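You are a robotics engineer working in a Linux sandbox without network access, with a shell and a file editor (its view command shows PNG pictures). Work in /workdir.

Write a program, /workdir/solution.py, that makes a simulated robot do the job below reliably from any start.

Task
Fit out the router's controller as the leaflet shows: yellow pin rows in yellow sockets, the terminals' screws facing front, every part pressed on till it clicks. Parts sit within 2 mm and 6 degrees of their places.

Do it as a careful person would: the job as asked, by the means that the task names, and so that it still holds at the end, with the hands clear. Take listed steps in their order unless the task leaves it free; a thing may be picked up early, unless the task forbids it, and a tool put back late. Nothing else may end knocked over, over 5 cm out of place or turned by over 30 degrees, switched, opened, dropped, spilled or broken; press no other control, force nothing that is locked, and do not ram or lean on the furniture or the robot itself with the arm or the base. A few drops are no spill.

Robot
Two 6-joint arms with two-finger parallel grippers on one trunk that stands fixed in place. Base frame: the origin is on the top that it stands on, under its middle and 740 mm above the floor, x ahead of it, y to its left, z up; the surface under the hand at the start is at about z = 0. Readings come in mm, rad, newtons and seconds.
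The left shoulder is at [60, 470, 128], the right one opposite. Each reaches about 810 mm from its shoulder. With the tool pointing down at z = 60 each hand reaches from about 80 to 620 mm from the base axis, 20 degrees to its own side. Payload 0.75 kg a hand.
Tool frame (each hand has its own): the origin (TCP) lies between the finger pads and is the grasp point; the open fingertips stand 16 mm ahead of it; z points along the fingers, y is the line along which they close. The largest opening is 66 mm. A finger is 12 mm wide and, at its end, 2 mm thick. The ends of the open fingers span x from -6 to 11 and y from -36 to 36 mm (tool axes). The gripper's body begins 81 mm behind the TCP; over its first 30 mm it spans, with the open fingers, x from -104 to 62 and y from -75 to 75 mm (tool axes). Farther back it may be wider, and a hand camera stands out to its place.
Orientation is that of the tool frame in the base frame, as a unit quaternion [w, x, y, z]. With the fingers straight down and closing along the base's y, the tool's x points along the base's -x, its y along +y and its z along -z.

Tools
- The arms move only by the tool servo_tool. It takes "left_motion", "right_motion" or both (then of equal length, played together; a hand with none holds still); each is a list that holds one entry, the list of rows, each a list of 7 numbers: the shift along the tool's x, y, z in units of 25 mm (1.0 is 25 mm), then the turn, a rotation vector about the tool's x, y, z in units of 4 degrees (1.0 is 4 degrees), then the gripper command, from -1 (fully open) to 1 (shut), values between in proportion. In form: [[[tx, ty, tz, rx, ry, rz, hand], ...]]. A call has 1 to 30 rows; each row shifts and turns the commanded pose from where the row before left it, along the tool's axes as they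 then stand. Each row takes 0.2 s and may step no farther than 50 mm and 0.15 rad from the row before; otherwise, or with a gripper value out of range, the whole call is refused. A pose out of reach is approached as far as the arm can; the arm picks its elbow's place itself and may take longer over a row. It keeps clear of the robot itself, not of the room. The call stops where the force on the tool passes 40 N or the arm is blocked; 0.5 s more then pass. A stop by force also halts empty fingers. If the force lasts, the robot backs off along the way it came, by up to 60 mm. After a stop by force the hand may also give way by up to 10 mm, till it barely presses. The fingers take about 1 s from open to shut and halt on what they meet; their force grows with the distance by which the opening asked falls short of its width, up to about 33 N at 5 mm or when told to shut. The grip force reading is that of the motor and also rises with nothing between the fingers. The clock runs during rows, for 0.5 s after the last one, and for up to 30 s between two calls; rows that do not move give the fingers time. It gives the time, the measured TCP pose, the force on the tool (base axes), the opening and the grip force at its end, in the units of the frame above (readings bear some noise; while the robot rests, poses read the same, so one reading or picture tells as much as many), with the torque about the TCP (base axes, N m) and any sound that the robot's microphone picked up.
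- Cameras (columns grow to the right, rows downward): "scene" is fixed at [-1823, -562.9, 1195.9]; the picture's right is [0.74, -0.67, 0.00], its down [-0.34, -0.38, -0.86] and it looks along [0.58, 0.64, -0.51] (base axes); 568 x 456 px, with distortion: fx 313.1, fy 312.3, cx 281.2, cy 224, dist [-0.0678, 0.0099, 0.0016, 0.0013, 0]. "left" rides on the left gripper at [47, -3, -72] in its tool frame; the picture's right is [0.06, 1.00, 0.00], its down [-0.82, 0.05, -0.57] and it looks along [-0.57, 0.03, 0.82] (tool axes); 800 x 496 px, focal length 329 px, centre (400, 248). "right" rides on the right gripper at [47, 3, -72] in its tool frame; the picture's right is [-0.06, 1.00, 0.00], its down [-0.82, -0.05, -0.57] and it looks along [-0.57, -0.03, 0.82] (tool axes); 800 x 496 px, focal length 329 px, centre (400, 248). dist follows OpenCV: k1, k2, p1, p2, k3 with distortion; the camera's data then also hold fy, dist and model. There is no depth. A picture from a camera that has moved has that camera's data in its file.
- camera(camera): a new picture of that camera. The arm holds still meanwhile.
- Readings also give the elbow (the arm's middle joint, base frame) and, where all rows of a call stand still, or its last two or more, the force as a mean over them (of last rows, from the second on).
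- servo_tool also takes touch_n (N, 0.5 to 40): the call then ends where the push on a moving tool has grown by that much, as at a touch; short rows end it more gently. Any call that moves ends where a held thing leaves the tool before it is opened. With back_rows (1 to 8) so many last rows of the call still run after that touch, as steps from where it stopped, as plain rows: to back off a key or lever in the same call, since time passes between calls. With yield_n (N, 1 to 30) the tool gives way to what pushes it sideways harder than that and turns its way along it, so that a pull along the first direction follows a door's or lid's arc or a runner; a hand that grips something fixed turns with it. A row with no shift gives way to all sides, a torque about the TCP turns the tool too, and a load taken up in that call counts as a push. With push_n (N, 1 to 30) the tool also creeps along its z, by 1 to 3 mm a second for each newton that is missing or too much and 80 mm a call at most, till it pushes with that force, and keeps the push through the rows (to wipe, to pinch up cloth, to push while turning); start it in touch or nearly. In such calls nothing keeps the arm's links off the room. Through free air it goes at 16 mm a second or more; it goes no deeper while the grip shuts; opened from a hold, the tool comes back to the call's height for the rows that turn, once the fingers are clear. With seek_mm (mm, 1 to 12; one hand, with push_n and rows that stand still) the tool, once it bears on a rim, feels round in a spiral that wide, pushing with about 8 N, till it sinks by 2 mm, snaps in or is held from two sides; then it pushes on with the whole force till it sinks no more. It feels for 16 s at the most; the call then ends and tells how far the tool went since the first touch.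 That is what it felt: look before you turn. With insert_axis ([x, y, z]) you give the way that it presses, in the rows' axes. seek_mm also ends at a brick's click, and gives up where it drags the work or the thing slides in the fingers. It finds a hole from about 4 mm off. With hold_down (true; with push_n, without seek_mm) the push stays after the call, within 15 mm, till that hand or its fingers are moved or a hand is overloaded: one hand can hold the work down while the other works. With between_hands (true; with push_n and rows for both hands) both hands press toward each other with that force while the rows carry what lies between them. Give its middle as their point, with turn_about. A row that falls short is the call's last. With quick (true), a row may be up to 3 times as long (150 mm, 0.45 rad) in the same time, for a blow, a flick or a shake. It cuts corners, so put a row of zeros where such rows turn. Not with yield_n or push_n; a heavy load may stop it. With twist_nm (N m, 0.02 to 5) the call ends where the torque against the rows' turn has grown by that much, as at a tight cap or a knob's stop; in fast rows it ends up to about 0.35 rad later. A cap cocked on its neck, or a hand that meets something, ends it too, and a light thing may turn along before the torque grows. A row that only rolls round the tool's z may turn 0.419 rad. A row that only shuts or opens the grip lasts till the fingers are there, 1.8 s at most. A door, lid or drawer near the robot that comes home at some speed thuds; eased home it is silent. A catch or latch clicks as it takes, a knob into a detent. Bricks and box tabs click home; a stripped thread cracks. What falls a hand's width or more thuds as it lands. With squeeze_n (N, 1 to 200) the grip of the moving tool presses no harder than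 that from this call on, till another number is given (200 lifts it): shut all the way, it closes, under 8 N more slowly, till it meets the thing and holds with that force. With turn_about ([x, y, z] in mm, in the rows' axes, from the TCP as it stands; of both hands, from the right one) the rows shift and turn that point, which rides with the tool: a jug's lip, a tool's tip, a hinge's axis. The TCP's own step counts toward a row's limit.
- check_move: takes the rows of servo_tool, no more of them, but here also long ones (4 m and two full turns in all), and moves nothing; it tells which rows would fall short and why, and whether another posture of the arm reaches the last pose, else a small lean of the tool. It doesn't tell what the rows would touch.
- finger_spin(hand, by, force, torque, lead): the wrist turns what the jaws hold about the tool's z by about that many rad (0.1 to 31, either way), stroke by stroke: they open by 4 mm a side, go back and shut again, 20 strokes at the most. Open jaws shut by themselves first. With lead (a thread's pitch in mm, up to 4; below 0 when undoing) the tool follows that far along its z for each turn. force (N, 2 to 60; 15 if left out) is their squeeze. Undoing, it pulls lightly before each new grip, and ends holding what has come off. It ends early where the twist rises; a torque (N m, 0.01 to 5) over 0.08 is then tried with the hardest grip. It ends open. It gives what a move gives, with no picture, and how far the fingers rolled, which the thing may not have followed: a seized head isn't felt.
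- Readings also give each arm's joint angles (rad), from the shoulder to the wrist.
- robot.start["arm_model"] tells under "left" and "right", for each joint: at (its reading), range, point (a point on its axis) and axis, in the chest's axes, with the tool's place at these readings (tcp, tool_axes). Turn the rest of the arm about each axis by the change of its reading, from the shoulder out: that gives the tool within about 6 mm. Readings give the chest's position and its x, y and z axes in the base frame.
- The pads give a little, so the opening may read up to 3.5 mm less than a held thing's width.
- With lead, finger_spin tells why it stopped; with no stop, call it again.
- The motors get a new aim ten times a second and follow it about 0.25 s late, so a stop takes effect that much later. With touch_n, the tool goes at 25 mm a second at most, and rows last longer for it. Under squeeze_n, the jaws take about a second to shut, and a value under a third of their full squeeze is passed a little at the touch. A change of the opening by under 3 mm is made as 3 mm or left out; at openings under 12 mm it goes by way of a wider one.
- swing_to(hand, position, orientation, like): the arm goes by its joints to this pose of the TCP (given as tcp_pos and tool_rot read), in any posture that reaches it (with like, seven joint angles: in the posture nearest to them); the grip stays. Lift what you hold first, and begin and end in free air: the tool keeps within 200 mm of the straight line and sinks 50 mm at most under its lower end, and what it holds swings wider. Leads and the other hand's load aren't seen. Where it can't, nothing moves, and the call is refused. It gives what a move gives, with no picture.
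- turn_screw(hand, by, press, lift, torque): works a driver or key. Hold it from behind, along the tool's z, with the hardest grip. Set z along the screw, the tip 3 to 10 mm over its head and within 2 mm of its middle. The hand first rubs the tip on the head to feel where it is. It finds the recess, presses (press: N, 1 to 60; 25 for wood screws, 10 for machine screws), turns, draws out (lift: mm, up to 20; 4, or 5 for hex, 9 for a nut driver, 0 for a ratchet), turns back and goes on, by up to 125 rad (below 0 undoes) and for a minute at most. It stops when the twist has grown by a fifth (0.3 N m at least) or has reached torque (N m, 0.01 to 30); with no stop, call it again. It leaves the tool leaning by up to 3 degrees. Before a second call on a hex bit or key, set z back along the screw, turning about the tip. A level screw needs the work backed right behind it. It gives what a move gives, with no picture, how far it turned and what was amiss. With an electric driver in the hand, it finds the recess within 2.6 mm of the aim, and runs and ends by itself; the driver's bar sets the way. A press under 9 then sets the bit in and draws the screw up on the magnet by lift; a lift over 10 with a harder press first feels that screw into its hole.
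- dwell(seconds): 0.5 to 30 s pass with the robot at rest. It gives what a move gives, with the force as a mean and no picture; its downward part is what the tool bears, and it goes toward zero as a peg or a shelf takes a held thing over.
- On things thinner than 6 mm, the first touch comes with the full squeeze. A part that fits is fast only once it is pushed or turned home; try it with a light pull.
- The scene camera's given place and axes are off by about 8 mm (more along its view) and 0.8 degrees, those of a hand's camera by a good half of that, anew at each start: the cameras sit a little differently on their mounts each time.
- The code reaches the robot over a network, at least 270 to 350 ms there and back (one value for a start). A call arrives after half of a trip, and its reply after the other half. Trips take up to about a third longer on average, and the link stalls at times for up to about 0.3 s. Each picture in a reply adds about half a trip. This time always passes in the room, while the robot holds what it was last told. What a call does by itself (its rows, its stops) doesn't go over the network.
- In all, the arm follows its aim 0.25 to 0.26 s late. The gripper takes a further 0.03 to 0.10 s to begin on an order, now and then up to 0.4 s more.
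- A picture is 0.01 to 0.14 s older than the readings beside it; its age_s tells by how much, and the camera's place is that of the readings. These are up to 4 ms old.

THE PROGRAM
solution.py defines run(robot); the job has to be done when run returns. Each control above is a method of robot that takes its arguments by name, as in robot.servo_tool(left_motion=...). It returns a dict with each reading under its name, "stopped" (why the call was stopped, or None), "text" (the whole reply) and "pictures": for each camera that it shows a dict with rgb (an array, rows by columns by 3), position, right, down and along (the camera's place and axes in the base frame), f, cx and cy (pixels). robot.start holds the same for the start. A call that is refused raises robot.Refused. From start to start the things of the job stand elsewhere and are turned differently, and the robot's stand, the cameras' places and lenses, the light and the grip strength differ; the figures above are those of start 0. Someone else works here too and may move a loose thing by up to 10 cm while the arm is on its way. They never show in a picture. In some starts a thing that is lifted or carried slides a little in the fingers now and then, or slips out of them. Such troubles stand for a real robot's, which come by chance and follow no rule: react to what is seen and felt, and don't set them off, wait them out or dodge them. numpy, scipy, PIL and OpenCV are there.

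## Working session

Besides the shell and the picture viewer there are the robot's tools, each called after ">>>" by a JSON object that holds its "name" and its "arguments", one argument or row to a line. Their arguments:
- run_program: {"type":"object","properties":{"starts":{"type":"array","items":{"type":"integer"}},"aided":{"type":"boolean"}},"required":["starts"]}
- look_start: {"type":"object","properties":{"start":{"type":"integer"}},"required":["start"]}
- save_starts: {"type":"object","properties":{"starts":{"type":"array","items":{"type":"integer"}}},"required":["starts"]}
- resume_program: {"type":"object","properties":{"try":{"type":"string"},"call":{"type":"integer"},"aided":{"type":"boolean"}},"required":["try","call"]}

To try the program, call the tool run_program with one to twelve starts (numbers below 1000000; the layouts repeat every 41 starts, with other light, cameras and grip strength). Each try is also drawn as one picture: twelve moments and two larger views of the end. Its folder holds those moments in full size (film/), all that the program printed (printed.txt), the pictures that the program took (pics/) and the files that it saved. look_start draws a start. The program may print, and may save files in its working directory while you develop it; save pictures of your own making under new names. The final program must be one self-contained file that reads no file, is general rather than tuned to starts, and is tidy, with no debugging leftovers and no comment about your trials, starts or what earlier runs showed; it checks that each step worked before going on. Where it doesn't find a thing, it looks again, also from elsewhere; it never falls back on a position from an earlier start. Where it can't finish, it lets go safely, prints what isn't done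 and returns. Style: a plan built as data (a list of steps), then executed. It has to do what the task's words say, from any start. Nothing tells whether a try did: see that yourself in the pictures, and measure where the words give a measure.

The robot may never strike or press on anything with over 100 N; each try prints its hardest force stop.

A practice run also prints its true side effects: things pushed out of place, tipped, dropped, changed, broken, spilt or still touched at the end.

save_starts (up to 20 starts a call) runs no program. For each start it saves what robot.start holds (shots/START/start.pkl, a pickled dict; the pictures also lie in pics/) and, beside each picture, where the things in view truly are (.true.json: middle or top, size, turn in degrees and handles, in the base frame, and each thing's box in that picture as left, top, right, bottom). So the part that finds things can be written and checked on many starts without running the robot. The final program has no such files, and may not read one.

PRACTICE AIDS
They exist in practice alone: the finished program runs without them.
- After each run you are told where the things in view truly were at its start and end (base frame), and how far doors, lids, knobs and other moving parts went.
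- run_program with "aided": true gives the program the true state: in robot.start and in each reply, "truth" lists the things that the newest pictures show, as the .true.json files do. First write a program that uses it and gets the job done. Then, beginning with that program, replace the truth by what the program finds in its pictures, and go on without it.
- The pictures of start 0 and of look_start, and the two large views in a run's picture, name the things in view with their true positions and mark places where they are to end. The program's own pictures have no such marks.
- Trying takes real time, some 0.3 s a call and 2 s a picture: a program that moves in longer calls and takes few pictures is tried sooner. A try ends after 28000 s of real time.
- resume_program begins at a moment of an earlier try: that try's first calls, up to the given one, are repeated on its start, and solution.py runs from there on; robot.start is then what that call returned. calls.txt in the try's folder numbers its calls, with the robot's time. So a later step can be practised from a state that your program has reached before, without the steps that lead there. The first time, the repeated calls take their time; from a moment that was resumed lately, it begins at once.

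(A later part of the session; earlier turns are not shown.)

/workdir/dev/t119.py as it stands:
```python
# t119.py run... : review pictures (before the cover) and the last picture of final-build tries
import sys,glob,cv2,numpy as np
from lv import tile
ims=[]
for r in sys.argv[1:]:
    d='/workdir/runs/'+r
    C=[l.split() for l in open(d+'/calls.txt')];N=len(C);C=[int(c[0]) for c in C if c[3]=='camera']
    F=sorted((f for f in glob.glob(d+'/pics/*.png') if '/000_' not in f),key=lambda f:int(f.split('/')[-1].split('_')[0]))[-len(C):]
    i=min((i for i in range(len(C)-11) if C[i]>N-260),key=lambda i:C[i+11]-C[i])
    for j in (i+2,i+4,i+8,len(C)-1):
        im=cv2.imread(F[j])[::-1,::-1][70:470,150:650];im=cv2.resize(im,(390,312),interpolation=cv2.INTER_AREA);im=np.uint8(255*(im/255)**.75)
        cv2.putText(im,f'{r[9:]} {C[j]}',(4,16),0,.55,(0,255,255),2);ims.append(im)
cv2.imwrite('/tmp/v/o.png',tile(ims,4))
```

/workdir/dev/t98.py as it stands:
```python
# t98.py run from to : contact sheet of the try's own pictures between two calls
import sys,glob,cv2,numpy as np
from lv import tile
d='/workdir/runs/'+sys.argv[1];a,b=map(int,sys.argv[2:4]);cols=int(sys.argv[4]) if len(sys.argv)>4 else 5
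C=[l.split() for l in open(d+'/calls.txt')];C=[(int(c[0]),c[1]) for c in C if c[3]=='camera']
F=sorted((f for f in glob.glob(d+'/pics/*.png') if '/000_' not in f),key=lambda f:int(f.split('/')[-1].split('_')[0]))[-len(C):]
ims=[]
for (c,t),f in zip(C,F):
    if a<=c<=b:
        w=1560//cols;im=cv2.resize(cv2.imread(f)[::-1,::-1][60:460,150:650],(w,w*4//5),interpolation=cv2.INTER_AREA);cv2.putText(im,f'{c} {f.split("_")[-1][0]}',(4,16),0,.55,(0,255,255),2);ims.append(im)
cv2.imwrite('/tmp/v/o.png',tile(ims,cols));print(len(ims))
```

View /tmp/v/o1.png

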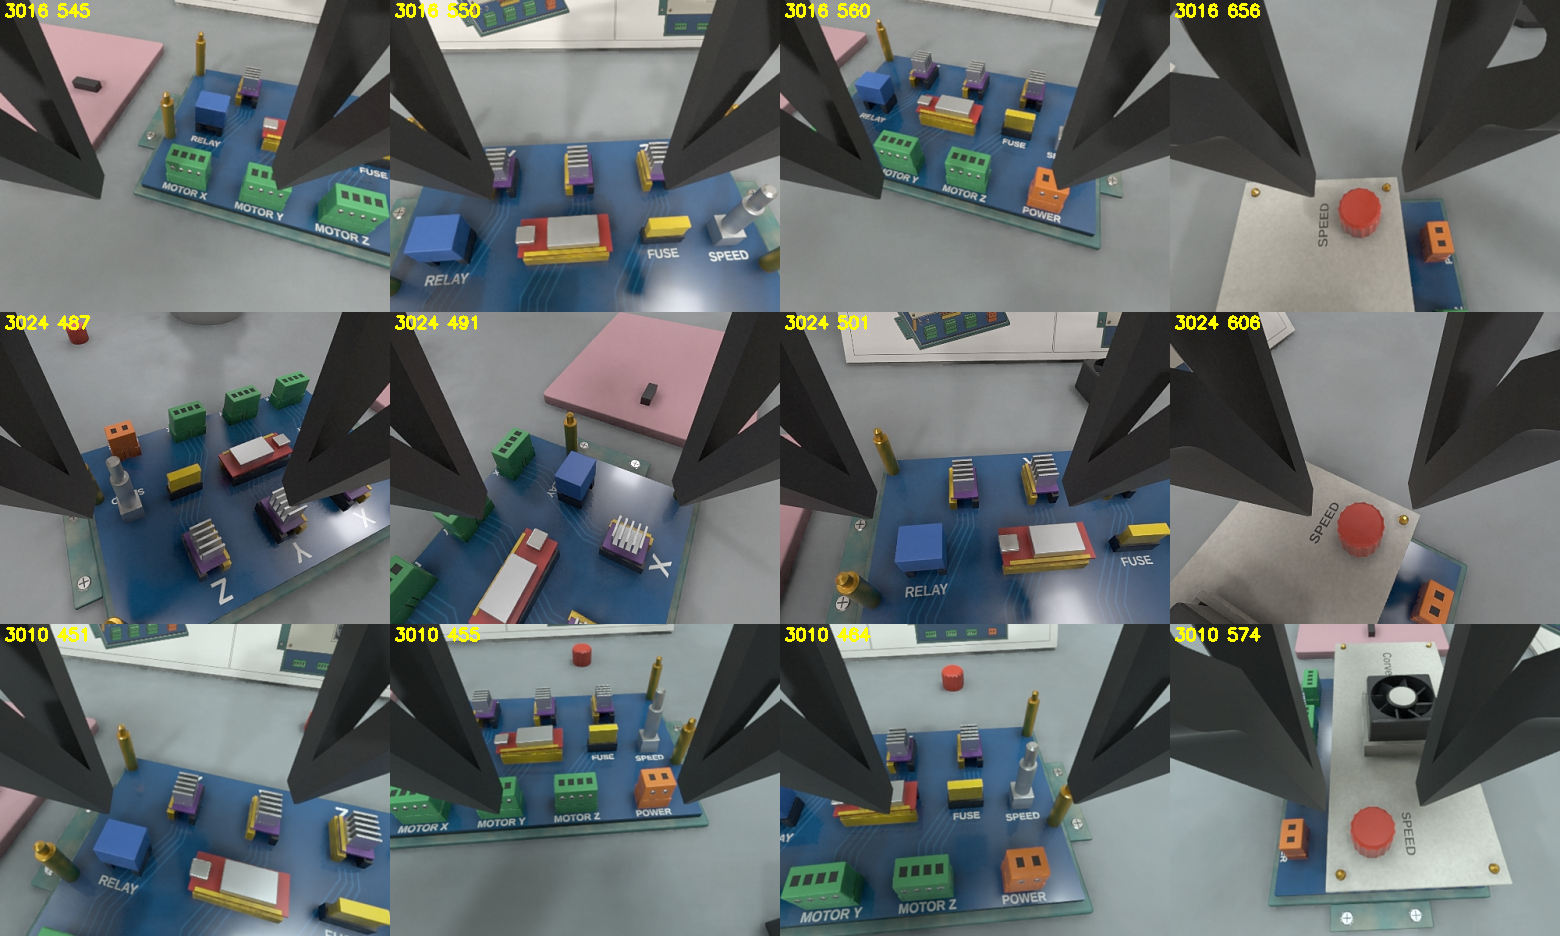

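View /tmp/v/o.png

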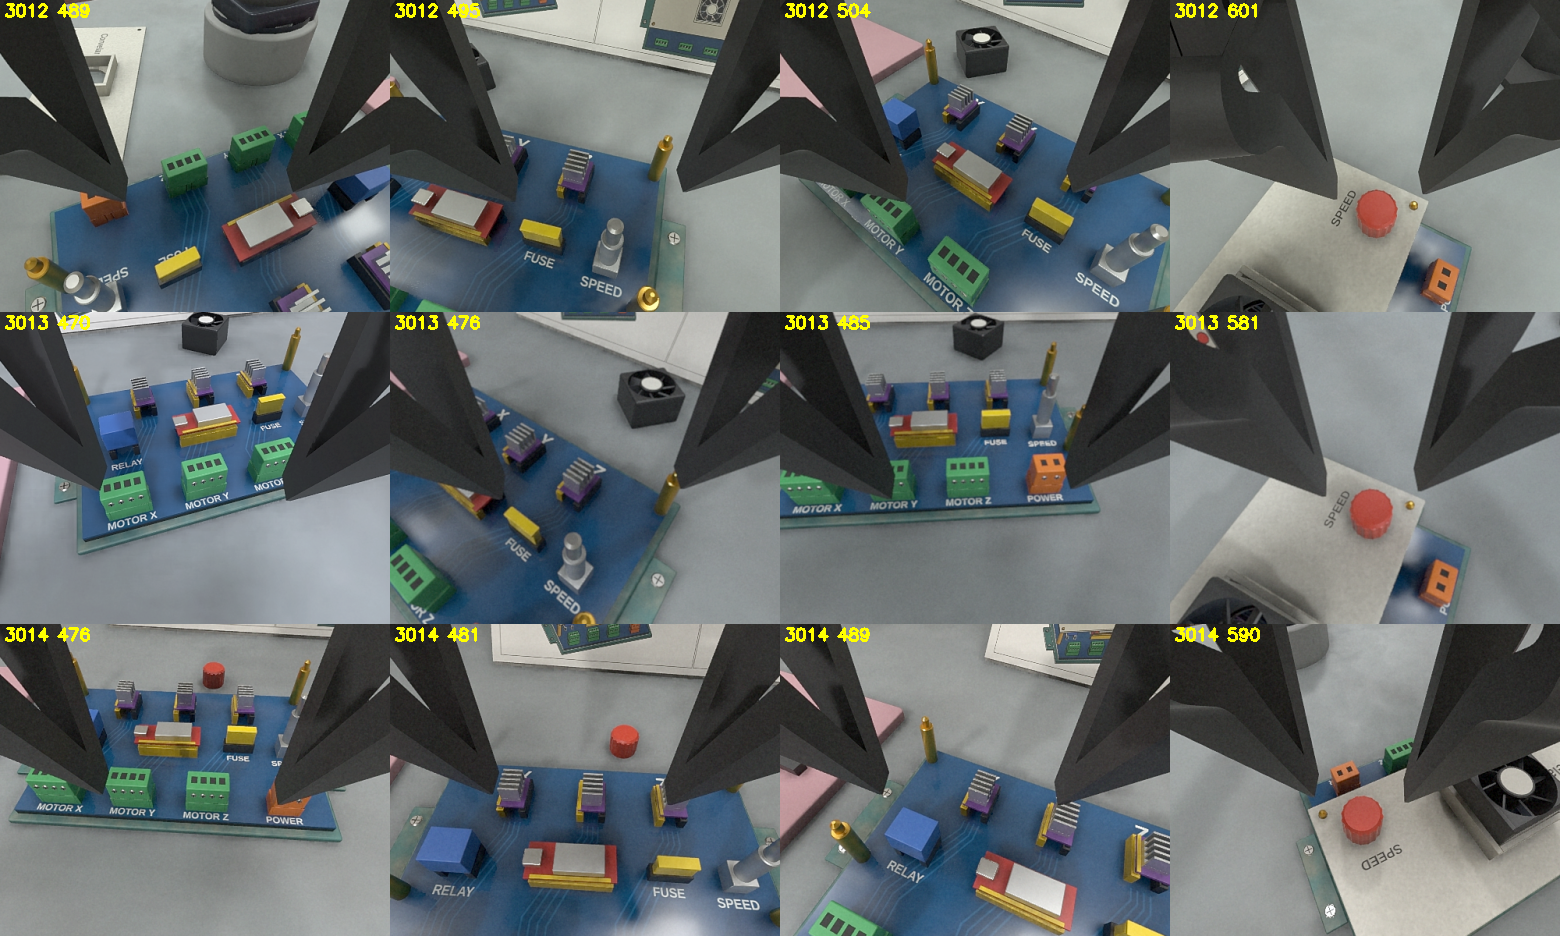

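>>> {"name": "run_program", "arguments": {
  "starts": [3015,3017,3018,3019,3020,3023]
}}

```text
start 3015: the program ran to its end; ended at 1295 s after 575 calls; force stops 0; side effects: none; picture: runs/073_start3015/film.png
truly, at the start (base frame, mm): stepper driver middle [288.0, -104.0, 17.0], turned 52.0 degrees; processor module middle [185.0, 198.0, 8.0], turned 179.0 degrees; relay middle [411.0, -26.0, 8.0], turned 66.0 degrees; fuse middle [423.0, -110.0, 2.0], turned -71.0 degrees; motor terminal middle [367.0, 162.0, 21.0], turned -61.0 degrees; motor terminal middle [330.0, 153.0, 21.0], turned -103.0 degrees; motor terminal middle [311.0, 195.0, 21.0], turned -77.0 degrees; power terminal middle [274.0, 126.0, 21.0], turned -114.0 degrees; cover middle [224.0, -357.0, 8.0], turned -28.0 degrees; fan middle [354.0, -227.0, 14.0], turned -140.0 degrees; speed knob middle [157.0, -188.0, 9.0], turned -10.0 degrees; controller leaflet middle [588.0, -3.0, 133.0], turned -89.0 degrees
truly, at the end (base frame, mm): processor module middle [312.0, -42.0, 20.0], turned -89.0 degrees; relay middle [312.0, 16.0, 24.0], turned -90.0 degrees; fuse middle [312.0, -91.0, 22.0], turned 91.0 degrees; motor terminal middle [267.0, -26.0, 22.0], turned -89.0 degrees; motor terminal middle [267.0, -70.0, 22.0], turned -90.0 degrees; motor terminal middle [267.0, 18.0, 22.0], turned -88.0 degrees; power terminal middle [267.0, -116.0, 22.0], turned -90.0 degrees; cover middle [333.0, -50.0, 50.0], turned -90.0 degrees; fan middle [333.0, -50.0, 60.0], turned -179.0 degrees; speed knob middle [312.0, -124.0, 55.0], turned -47.0 degrees; rest button middle [275.0, -608.0, 21.0], turned -90.0 degrees; stop pin middle [330.0, -608.0, 26.0], turned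 -90.0 degrees; heel post middle [385.0, -630.0, 31.0], turned -90.0 degrees; rest button middle [275.0, -660.0, 21.0], turned -90.0 degrees; stop pin middle [330.0, -660.0, 26.0], turned -90.0 degrees; heel post middle [385.0, -690.0, 31.0], turned -90.0 degrees
Done: look the table over.
Done: fit the stepper drivers.
Done: fit the processor module.
Done: fit the relay.
Done: fit the fuse.
Done: fit the motor terminals.
Done: fit the power terminal.
Done: check the parts on the board.
Backing off: the right arm was held up.
The cover has slipped out of the fingers.
Backing off: the cover is not where it was.
Done: fit the cover.
Done: fit the fan.
Done: fit the speed knob.

start 3017: the program ran to its end; ended at 1457 s after 603 calls; force stops 0; side effects: none; picture: runs/073_start3017/film.png
truly, at the start (base frame, mm): stepper driver middle [331.0, 323.0, 11.0], turned -106.0 degrees; stepper driver middle [459.0, 228.0, 11.0], turned -178.0 degrees; processor module middle [387.0, 62.0, 8.0], turned 179.0 degrees; fuse middle [376.0, -184.0, 2.0], turned -46.0 degrees; motor terminal middle [336.0, 194.0, 21.0], turned -100.0 degrees; motor terminal middle [360.0, 133.0, 16.0], turned -141.0 degrees; cover middle [255.0, -381.0, 8.0], turned -105.0 degrees; fan middle [196.0, -191.0, 14.0], turned 60.0 degrees; speed knob middle [477.0, -322.0, 9.0], turned 123.0 degrees; controller leaflet middle [576.0, -36.0, 133.0], turned -93.0 degrees
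truly, at the end (base frame, mm): processor module middle [312.0, -42.0, 21.0], turned -90.0 degrees; relay middle [312.0, 16.0, 24.0], turned -90.0 degrees; fuse middle [312.0, -91.0, 22.0], turned -89.0 degrees; motor terminal middle [267.0, -70.0, 22.0], turned -89.0 degrees; motor terminal middle [267.0, -26.0, 22.0], turned -90.0 degrees; motor terminal middle [267.0, 18.0, 22.0], turned -90.0 degrees; power terminal middle [267.0, -116.0, 22.0], turned -90.0 degrees; cover middle [333.0, -50.0, 50.0], turned -90.0 degrees; fan middle [333.0, -50.0, 59.0], turned 0.0 degrees; speed knob middle [312.0, -124.0, 55.0], turned 105.0 degrees; rest button middle [275.0, -608.0, 21.0], turned -90.0 degrees; stop pin middle [330.0, -608.0, 26.0], turned -90.0 degrees; heel post middle [385.0, -630.0, 31.0], turned -90.0 degrees; rest button middle [275.0, -660.0, 21.0], turned -90.0 degrees; stop pin middle [330.0, -660.0, 26.0], turned -90.0 degrees; heel post middle [385.0, -690.0, 31.0], turned -90.0 degrees
Done: look the table over.
Done: fit the stepper drivers.
Done: fit the processor module.
Done: fit the relay.
Done: fit the fuse.
Done: fit the motor terminals.
Done: fit the power terminal.
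Done: check the parts on the board.
Done: fit the cover.
Done: fit the fan.
Done: fit the speed knob.

start 3018: the program ran to its end; ended at 1457 s after 637 calls; force stops 0; side effects: none; picture: runs/073_start3018/film.png
truly, at the start (base frame, mm): stepper driver middle [368.0, 286.0, 17.0], turned 39.0 degrees; stepper driver middle [421.0, 388.0, 11.0], turned 148.0 degrees; stepper driver middle [342.0, 153.0, 14.0], turned 68.0 degrees; processor module middle [89.0, 193.0, 8.0], turned -143.0 degrees; fuse middle [459.0, 321.0, 2.0], turned 122.0 degrees; motor terminal middle [352.0, 344.0, 21.0], turned -75.0 degrees; cover middle [164.0, -272.0, 8.0], turned -101.0 degrees; fan middle [203.0, -93.0, 14.0], turned -71.0 degrees; heel post middle [385.0, -530.0, 31.0], turned -90.0 degrees; stop pin middle [330.0, -560.0, 26.0], turned -90.0 degrees; heel post middle [385.0, -590.0, 31.0], turned -90.0 degrees; stop pin middle [330.0, -612.0, 26.0], turned -90.0 degrees; clamping leaflet middle [584.0, -810.0, 133.0], turned -90.0 degrees
truly, at the end (base frame, mm): processor module middle [312.0, 59.0, 20.0], turned -89.0 degrees; motor terminal middle [267.0, 74.0, 22.0], turned -90.0 degrees; motor terminal middle [267.0, 30.0, 22.0], turned -89.0 degrees; power terminal middle [267.0, -16.0, 22.0], turned -90.0 degrees; cover middle [333.0, 50.0, 50.0], turned -90.0 degrees; fan middle [333.0, 50.0, 59.0], turned -180.0 degrees; speed knob middle [312.0, -24.0, 55.0], turned -170.0 degrees; rest button middle [275.0, -508.0, 21.0], turned -90.0 degrees; stop pin middle [330.0, -508.0, 26.0], turned -90.0 degrees; heel post middle [385.0, -530.0, 31.0], turned -90.0 degrees; rest button middle [275.0, -560.0, 21.0], turned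 -90.0 degrees; stop pin middle [330.0, -560.0, 26.0], turned -90.0 degrees; heel post middle [385.0, -590.0, 31.0], turned -90.0 degrees; rest button middle [275.0, -612.0, 21.0], turned -90.0 degrees; stop pin middle [330.0, -612.0, 26.0], turned -90.0 degrees
Done: look the table over.
Done: fit the stepper drivers.
Done: fit the processor module.
Done: fit the relay.
Done: fit the fuse.
Done: fit the motor terminals.
Done: fit the power terminal.
Done: check the parts on the board.
Done: fit the cover.
Done: fit the fan.
Done: fit the speed knob.

start 3019: the program ran to its end; ended at 1378 s after 593 calls; force stops 0; side effects: none; picture: runs/073_start3019/film.png
truly, at the start (base frame, mm): stepper driver middle [290.0, -11.0, 17.0], turned 167.0 degrees; stepper driver middle [393.0, -69.0, 11.0], turned -97.0 degrees; relay middle [293.0, -99.0, 18.0], turned 157.0 degrees; motor terminal middle [372.0, 182.0, 21.0], turned -70.0 degrees; motor terminal middle [354.0, 132.0, 21.0], turned -101.0 degrees; motor terminal middle [302.0, 151.0, 21.0], turned -56.0 degrees; power terminal middle [293.0, 107.0, 16.0], turned -140.0 degrees; cover middle [261.0, -368.0, 8.0], turned 35.0 degrees; fan middle [440.0, 42.0, 14.0], turned -28.0 degrees; speed knob middle [402.0, -202.0, 9.0], turned -141.0 degrees; controller leaflet middle [599.0, -112.0, 133.0], turned -85.0 degrees
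truly, at the end (base frame, mm): stepper driver middle [351.0, -50.0, 23.0], turned -89.0 degrees; motor terminal middle [267.0, 18.0, 22.0], turned -90.0 degrees; motor terminal middle [267.0, -26.0, 22.0], turned -89.0 degrees; motor terminal middle [267.0, -70.0, 22.0], turned -90.0 degrees; power terminal middle [267.0, -116.0, 22.0], turned -89.0 degrees; cover middle [333.0, -50.0, 50.0], turned -90.0 degrees; fan middle [333.0, -50.0, 60.0], turned -90.0 degrees; speed knob middle [312.0, -124.0, 55.0], turned -142.0 degrees; rest button middle [275.0, -608.0, 21.0], turned -90.0 degrees; stop pin middle [330.0, -608.0, 26.0], turned -90.0 degrees; heel post middle [385.0, -630.0, 31.0], turned -90.0 degrees; rest button middle [275.0, -660.0, 21.0], turned -90.0 degrees; stop pin middle [330.0, -660.0, 26.0], turned -90.0 degrees; heel post middle [385.0, -690.0, 31.0], turned -90.0 degrees; rest button middle [275.0, -712.0, 21.0], turned -90.0 degrees; stop pin middle [330.0, -712.0, 26.0], turned -90.0 degrees
Done: look the table over.
Done: fit the stepper drivers.
Done: fit the processor module.
Done: fit the relay.
Done: fit the fuse.
Done: fit the motor terminals.
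Done: fit the power terminal.
Done: check the parts on the board.
Backing off: the cover is not as expected.
Backing off: the cover is not where it was.
Done: fit the cover.
Done: fit the fan.
Done: fit the speed knob.

start 3020: the program ran to its end; ended at 1484 s after 622 calls; force stops 0; side effects: none; picture: runs/073_start3020/film.png
truly, at the start (base frame, mm): stepper driver middle [373.0, 122.0, 17.0], turned -40.0 degrees; stepper driver middle [331.0, -70.0, 17.0], turned -112.0 degrees; stepper driver middle [335.0, 16.0, 17.0], turned -74.0 degrees; relay middle [288.0, -3.0, 18.0], turned 27.0 degrees; fuse middle [323.0, 96.0, 12.0], turned 98.0 degrees; motor terminal middle [312.0, 212.0, 21.0], turned -52.0 degrees; motor terminal middle [353.0, 167.0, 16.0], turned -26.0 degrees; motor terminal middle [309.0, 135.0, 21.0], turned -104.0 degrees; power terminal middle [274.0, 146.0, 21.0], turned -83.0 degrees; cover middle [108.0, -153.0, 8.0], turned -94.0 degrees; fan middle [331.0, -215.0, 14.0], turned -80.0 degrees; controller leaflet middle [593.0, 38.0, 133.0], turned -97.0 degrees
truly, at the end (base frame, mm): processor module middle [312.0, -41.0, 20.0], turned -89.0 degrees; relay middle [312.0, 16.0, 24.0], turned -89.0 degrees; fuse middle [312.0, -92.0, 21.0], turned -87.0 degrees; motor terminal middle [267.0, -26.0, 22.0], turned -90.0 degrees; motor terminal middle [267.0, -70.0, 22.0], turned -89.0 degrees; motor terminal middle [267.0, 18.0, 22.0], turned -90.0 degrees; power terminal middle [267.0, -116.0, 22.0], turned -89.0 degrees; cover middle [333.0, -50.0, 50.0], turned -90.0 degrees; fan middle [333.0, -50.0, 59.0], turned -90.0 degrees; speed knob middle [312.0, -124.0, 55.0], turned -20.0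 degrees; rest button middle [275.0, -608.0, 21.0], turned -90.0 degrees; stop pin middle [330.0, -608.0, 26.0], turned -90.0 degrees; heel post middle [385.0, -630.0, 31.0], turned -90.0 degrees; rest button middle [275.0, -660.0, 21.0], turned -90.0 degrees; stop pin middle [330.0, -660.0, 26.0], turned -90.0 degrees; heel post middle [385.0, -690.0, 31.0], turned -90.0 degrees
Done: look the table over.
Backing off: the grip on the driver is not right.
Backing off: the driver is not as expected.
Backing off: the driver is not as expected.
Done: fit the stepper drivers.
Done: fit the processor module.
Backing off: the relay is not where it was.
Done: fit the relay.
Done: fit the fuse.
Done: fit the motor terminals.
Done: fit the power terminal.
Done: check the parts on the board.
Done: fit the cover.
Done: fit the fan.
Done: fit the speed knob.

start 3023: the program ran to its end; ended at 1431 s after 627 calls; force stops 0; side effects: none; picture: runs/073_start3023/film.png
truly, at the start (base frame, mm): stepper driver middle [370.0, 143.0, 17.0], turned -153.0 degrees; stepper driver middle [439.0, 252.0, 11.0], turned 79.0 degrees; stepper driver middle [441.0, 197.0, 11.0], turned 158.0 degrees; processor module middle [245.0, 75.0, 10.0], turned -157.0 degrees; fuse middle [329.0, -168.0, 4.0], turned -119.0 degrees; motor terminal middle [309.0, 149.0, 21.0], turned -71.0 degrees; motor terminal middle [280.0, 225.0, 21.0], turned -110.0 degrees; motor terminal middle [267.0, 131.0, 21.0], turned -85.0 degrees; power terminal middle [308.0, -9.0, 16.0], turned 85.0 degrees; cover middle [246.0, -390.0, 8.0], turned -65.0 degrees; fan middle [410.0, -149.0, 14.0], turned -26.0 degrees; controller leaflet middle [563.0, -50.0, 133.0], turned -91.0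 degrees
truly, at the end (base frame, mm): relay middle [312.0, 16.0, 24.0], turned 91.0 degrees; motor terminal middle [267.0, -26.0, 22.0], turned -89.0 degrees; motor terminal middle [267.0, 18.0, 22.0], turned -89.0 degrees; motor terminal middle [267.0, -70.0, 22.0], turned -88.0 degrees; power terminal middle [267.0, -116.0, 22.0], turned -90.0 degrees; cover middle [333.0, -50.0, 50.0], turned -90.0 degrees; fan middle [333.0, -50.0, 60.0], turned -89.0 degrees; speed knob middle [312.0, -124.0, 55.0], turned -44.0 degrees; rest button middle [275.0, -608.0, 21.0], turned -90.0 degrees; stop pin middle [330.0, -608.0, 26.0], turned -90.0 degrees; heel post middle [385.0, -630.0, 31.0], turned -90.0 degrees; rest button middle [275.0, -660.0, 21.0], turned -90.0 degrees; stop pin middle [330.0, -660.0, 26.0], turned -90.0 degrees; heel post middle [385.0, -690.0, 31.0], turned -90.0 degrees; rest button middle [275.0, -712.0, 21.0], turned -90.0 degrees; stop pin middle [330.0, -712.0, 26.0], turned -90.0 degrees
Done: look the table over.
Backing off: the driver is not where it was.
Done: fit the stepper drivers.
Done: fit the processor module.
Done: fit the relay.
Done: fit the fuse.
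Done: fit the motor terminals.
Done: fit the power terminal.
Done: check the parts on the board.
Done: fit the cover.
Done: fit the fan.
Done: fit the speed knob.
```

```bash
cd /workdir/dev; python3 t119.py 073_start3015 073_start3017 073_start3018; cp /tmp/v/o.png /tmp/v/o1.png; python3 t119.py 073_start3019 073_start3020 073_start3023; cat /workdir/runs/073_start3015/calls.txt | sed -n 440,500p | cut -c1-170
```

```text
440 1020.5 s servo_tool
441 1020.9 s camera
442 1025.1 s servo_tool
443 1025.4 s camera
444 1028.5 s servo_tool
445 1028.8 s camera
446 1034.1 s servo_tool
447 1038.3 s servo_tool
448 1038.7 s camera
449 1041.9 s servo_tool
450 1042.2 s camera
451 1046.1 s servo_tool
452 1046.4 s camera
453 1050.5 s servo_tool
454 1053.9 s servo_tool
455 1054.2 s camera
456 1057.3 s servo_tool
457 1057.6 s camera
458 1060.8 s servo_tool
459 1063.4 s servo_tool
460 1063.7 s camera
461 1066.8 s servo_tool
462 1067.1 s camera
463 1071.4 s servo_tool
464 1071.7 s camera
465 1078.0 s servo_tool
466 1078.4 s camera
467 1081.4 s servo_tool
468 1081.7 s camera
469 1084.7 s servo_tool
470 1086.9 s servo_tool
471 1089.1 s servo_tool
472 1091.0 s servo_tool
473 1093.9 s servo_tool
474 1094.2 s camera
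475 1097.1 s servo_tool
476 1098.1 s servo_tool
477 1099.3 s servo_tool
478 1100.5 s swing_to
479 1103.0 s servo_tool
480 1103.3 s camera
481 1109.0 s servo_tool
482 1109.4 s camera
483 1113.6 s servo_tool
484 1113.9 s camera
485 1117.2 s servo_tool
486 1117.5 s camera
487 1120.3 s servo_tool
488 1122.2 s servo_tool
489 1125.1 s servo_tool
490 1125.4 s camera
491 1129.2 s servo_tool
492 1132.7 s servo_tool
493 1133.8 s swing_to
494 1138.5 s servo_tool
495 1138.8 s camera
496 1141.9 s servo_tool
497 1142.2 s camera
498 1145.0 s servo_tool
499 1147.5 s servo_tool
500 1147.8 s camera
```

View /tmp/v/o1.png

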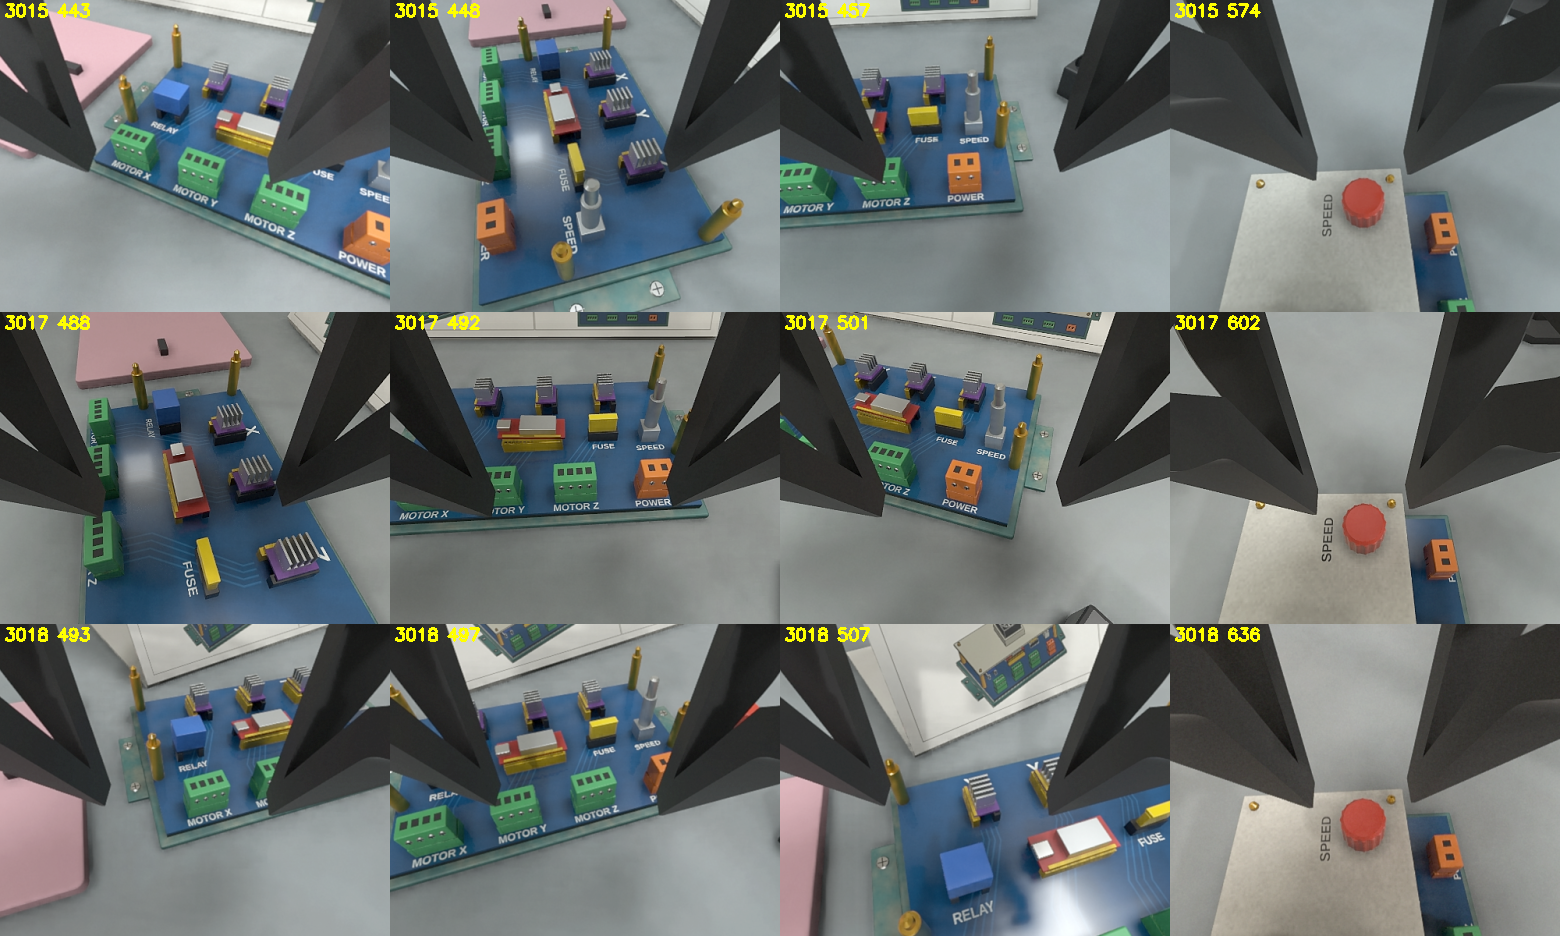

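View /tmp/v/o.png

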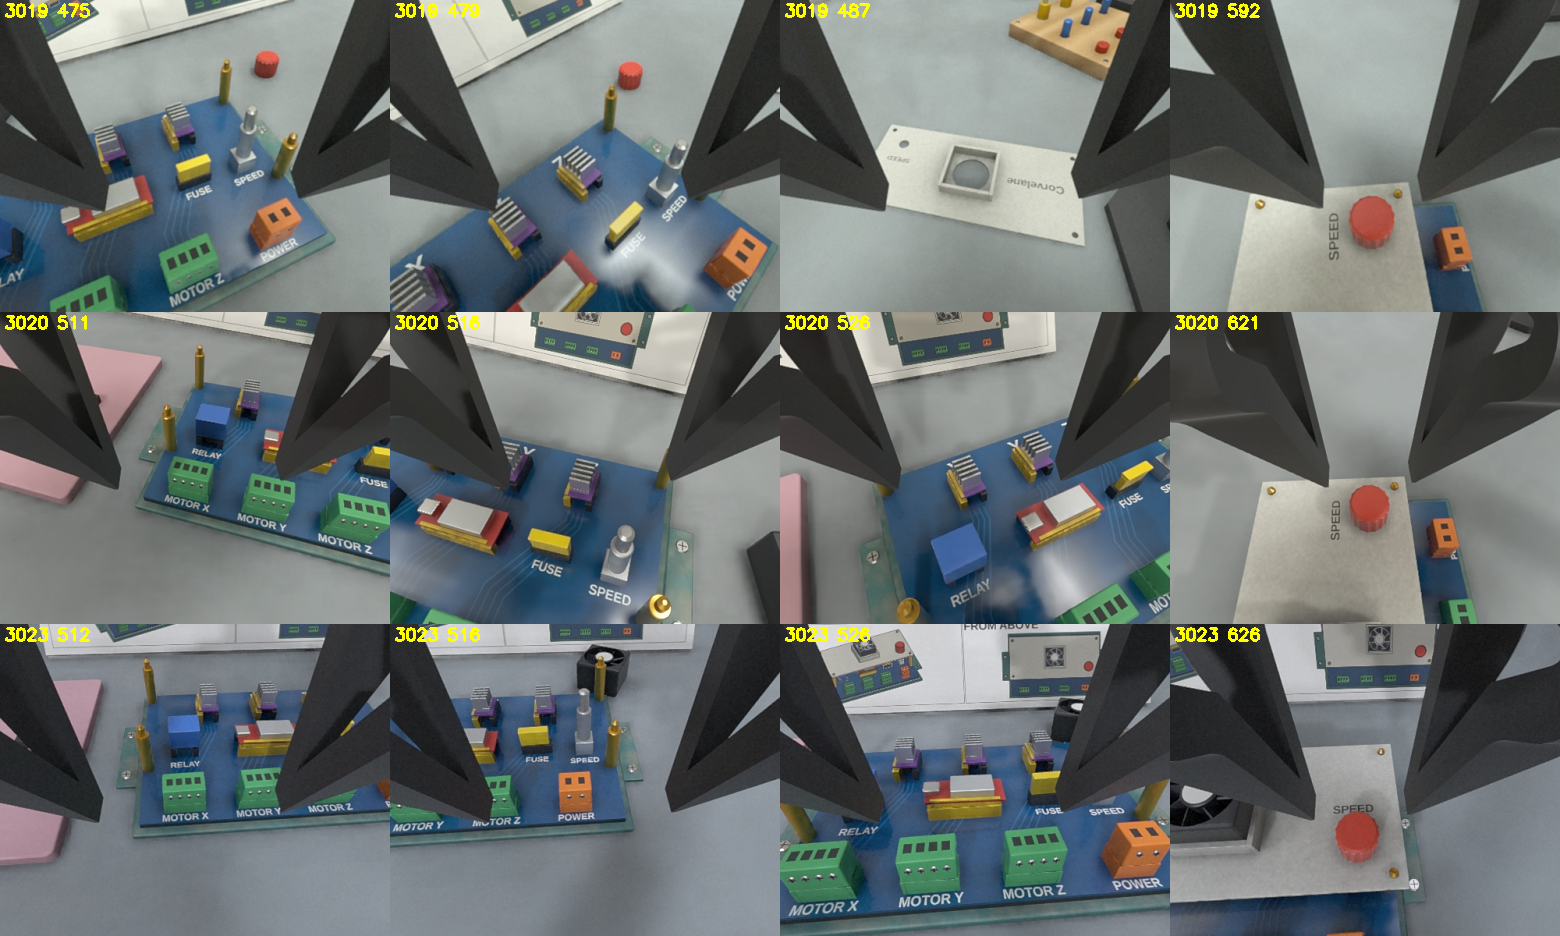

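```bash
cd /workdir/dev; python3 t98.py 073_start3015 466 492 4; cp /tmp/v/o.png /tmp/v/o1.png; python3 t98.py 073_start3019 462 486 4; ls /workdir/runs/073_start3015 | head; grep -n -i "thud\|slip\|left the" /workdir/runs/07[0-3]_start*/calls.txt | head -20
```

```text
8
11
calls.txt
film
film.png
pics
printed.txt
solution.py
```

View /tmp/v/o1.png

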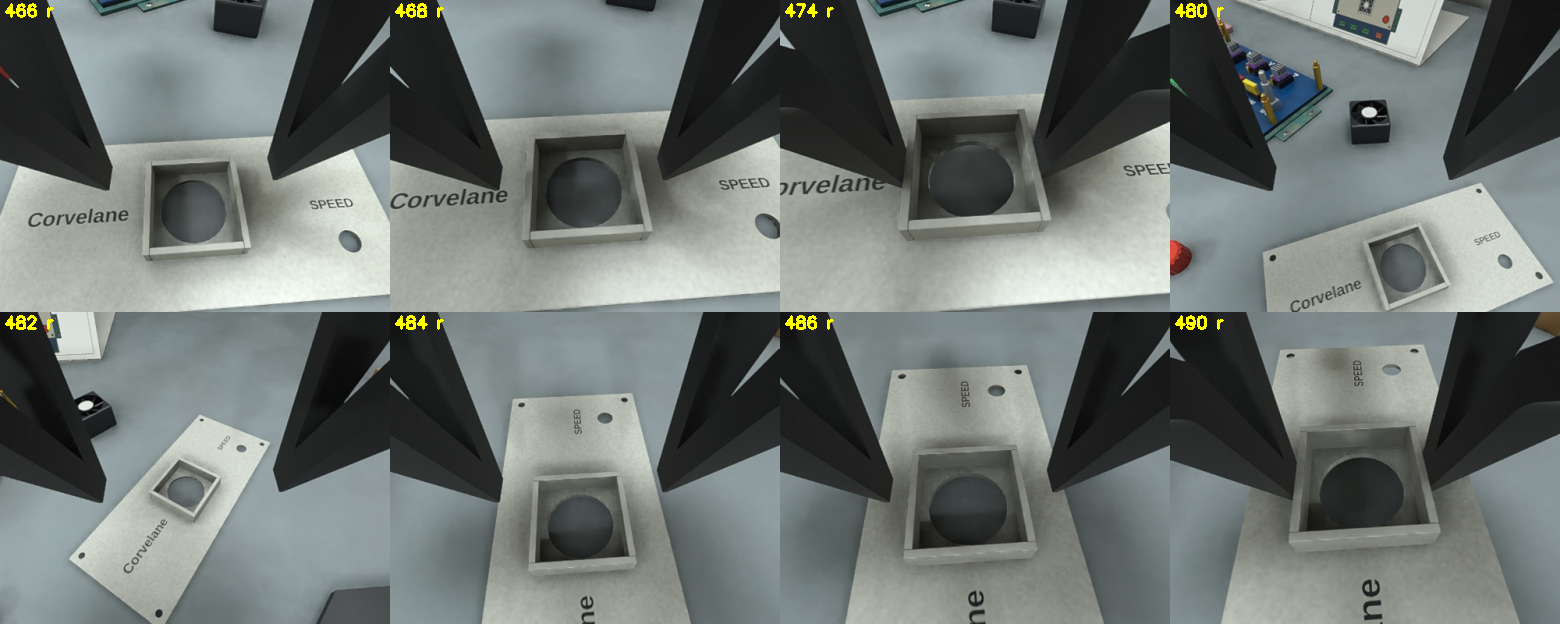

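View /tmp/v/o.png

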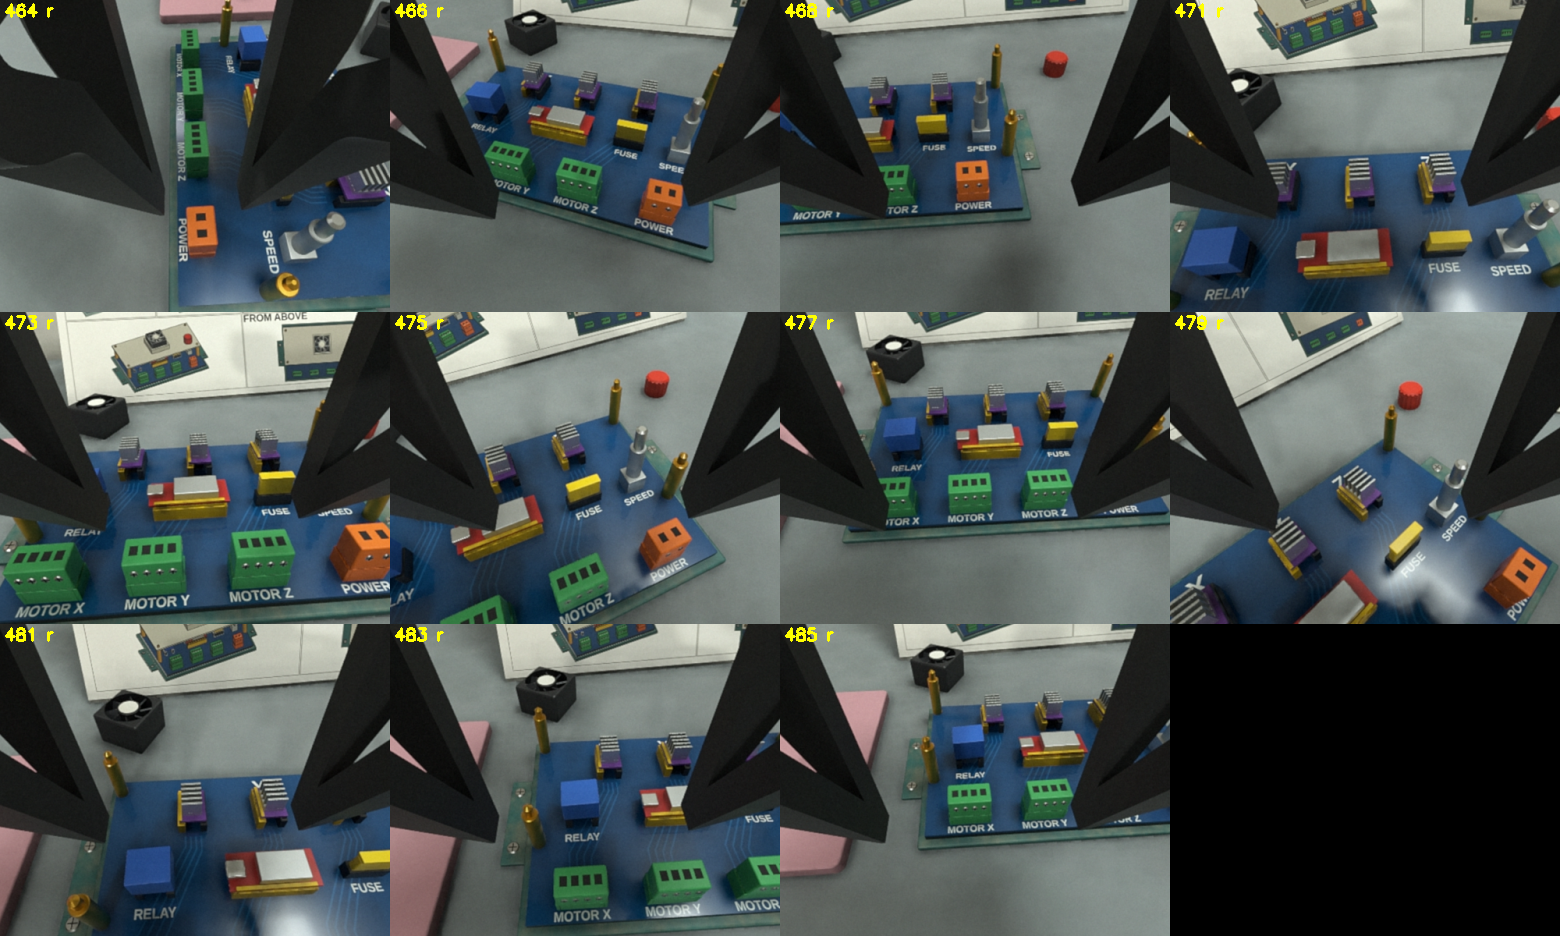

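```bash
cd /workdir; md5sum solution.py runs/07[0-3]_start*/solution.py | awk '{print $1}' | sort | uniq -c; grep -n -E "open\(|np\.load|pickle|imwrite|imread|\.save\(|truth|TODO|DEBUG|debug|trial|layout [0-9]|start [0-9]" solution.py | head; grep -n "^import\|^from" solution.py; grep -n "print(" solution.py; python3 -m pyflakes solution.py 2>&1 | head -3; sed -n 1,25p solution.py; tail -75 solution.py; grep -c "slipped" runs/07[0-3]_start*/printed.txt | grep -v ":0"
```

```text
     25 298433dc15771c340ba91c088f46ab51
6:import functools
7:import itertools
9:import cv2
10:import numpy as np
11:from scipy.spatial.transform import Rotation
1800:                print(f'Looking again: {trouble}.')
2206:        print(f'The {part.kind.name} could not be seen to stand level.')
2286:                        print(f'The {part.kind.name} has slipped out of the fingers.')
2297:                print(f'While backing off, {trouble}.')
2303:            print(f'Backing off: {trouble}.')
2358:            print(f'Done: {name}.')
2361:        print(f'Giving up: {trouble}.')
2364:        print('Not done: ' + ', '.join(name for name, _, _ in steps) + '.')
python3.13: No module named pyflakes
"""Fit out the router's controller as its leaflet shows, with two arms and their hand cameras.

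Both hands first look the table over, which also calibrates the arms. Each part is then examined closely, picked up,
passed to the other hand if it has to be turned upright, guided onto its socket by sight and pressed till it clicks.
"""
import functools
import itertools

import cv2
import numpy as np
from scipy.spatial.transform import Rotation

# ---------------------------------------------------------------- geometry (mm, rad)

EYE = np.eye(3)
UP = np.array([0., 0., 1.])
DOWN = np.diag([-1., 1., -1.])


def rot(v):
    return cv2.Rodrigues(np.asarray(v, float))[0]


def rotvec(R):
    return Rotation.from_matrix(R[:3, :3]).as_rotvec()
                if not arm.part and arm.width == 0:
                    arm.grip(arm.opening + 10)
                if Solids(arm.bodies(arm.q)).clearance(self.planner.room(arm=arm)) < 12:
                    arm.slide(shift(z=25) @ arm.tool if arm.part else arm.tool @ shift(z=-HOVER))
                if arm.part:
                    self.inspect(arm)
            except MISHAPS as trouble:
                print(f'While backing off, {trouble}.')

    def attempt(self, action, subject):
        try:
            action(subject)
        except MISHAPS as trouble:
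            print(f'Backing off: {trouble}.')
            self.recover()

    def fit(self, name):
        """Fill all seats of one kind of part."""
        scene, kind = self.scene, KINDS[name]
        for _ in range(25 * len(scene.open_seats(kind))):
            if scene.open_seats(kind):
                self.attempt(self.advance, scene.open_seats(kind))
        if scene.open_seats(kind):
            raise Trouble(f'the {name} could not be fitted')
        scene.parts = [part for part in scene.parts if part not in scene.loose(kind)]

    def review(self):
        """Look at every fitted part once more, as fitting its neighbours may have tilted it; fit again what is missing."""
        fitted = [part for part in self.scene.parts if part.seat]
        for part in fitted:
            self.attempt(self.level, part)
        for part in fitted:
            self.fit(part.kind.name)

    def withdraw(self):
        """Lay down whatever is still held and take both hands away."""
        for arm in list(self.arms.values()) * 2:
            try:
                if arm.part:
                    self.put_down(arm)
                self.park(arm)
            except MISHAPS:
                self.recover()


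# ---------------------------------------------------------------- the plan, in the leaflet's order

PLAN = [
    ('look the table over', Fitter.survey, []),
    ('fit the stepper drivers', Fitter.fit, ['driver']),
    ('fit the processor module', Fitter.fit, ['module']),
    ('fit the relay', Fitter.fit, ['relay']),
    ('fit the fuse', Fitter.fit, ['fuse']),
    ('fit the motor terminals', Fitter.fit, ['motor terminal']),
    ('fit the power terminal', Fitter.fit, ['power terminal']),
    ('check the parts on the board', Fitter.review, []),
    ('fit the cover', Fitter.fit, ['cover']),
    ('fit the fan', Fitter.fit, ['fan']),
    ('fit the speed knob', Fitter.fit, ['knob']),
]


def run(robot):
    fitter, steps = Fitter(robot), list(PLAN)
    try:
        while steps:
            name, action, arguments = steps[0]
            action(fitter, *arguments)
            print(f'Done: {name}.')
            steps.pop(0)
    except MISHAPS as trouble:
        print(f'Giving up: {trouble}.')
    fitter.withdraw()
    if steps:
        print('Not done: ' + ', '.join(name for name, _, _ in steps) + '.')
runs/072_start3016/printed.txt:2
runs/072_start3024/printed.txt:1
runs/073_start3015/printed.txt:1
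```

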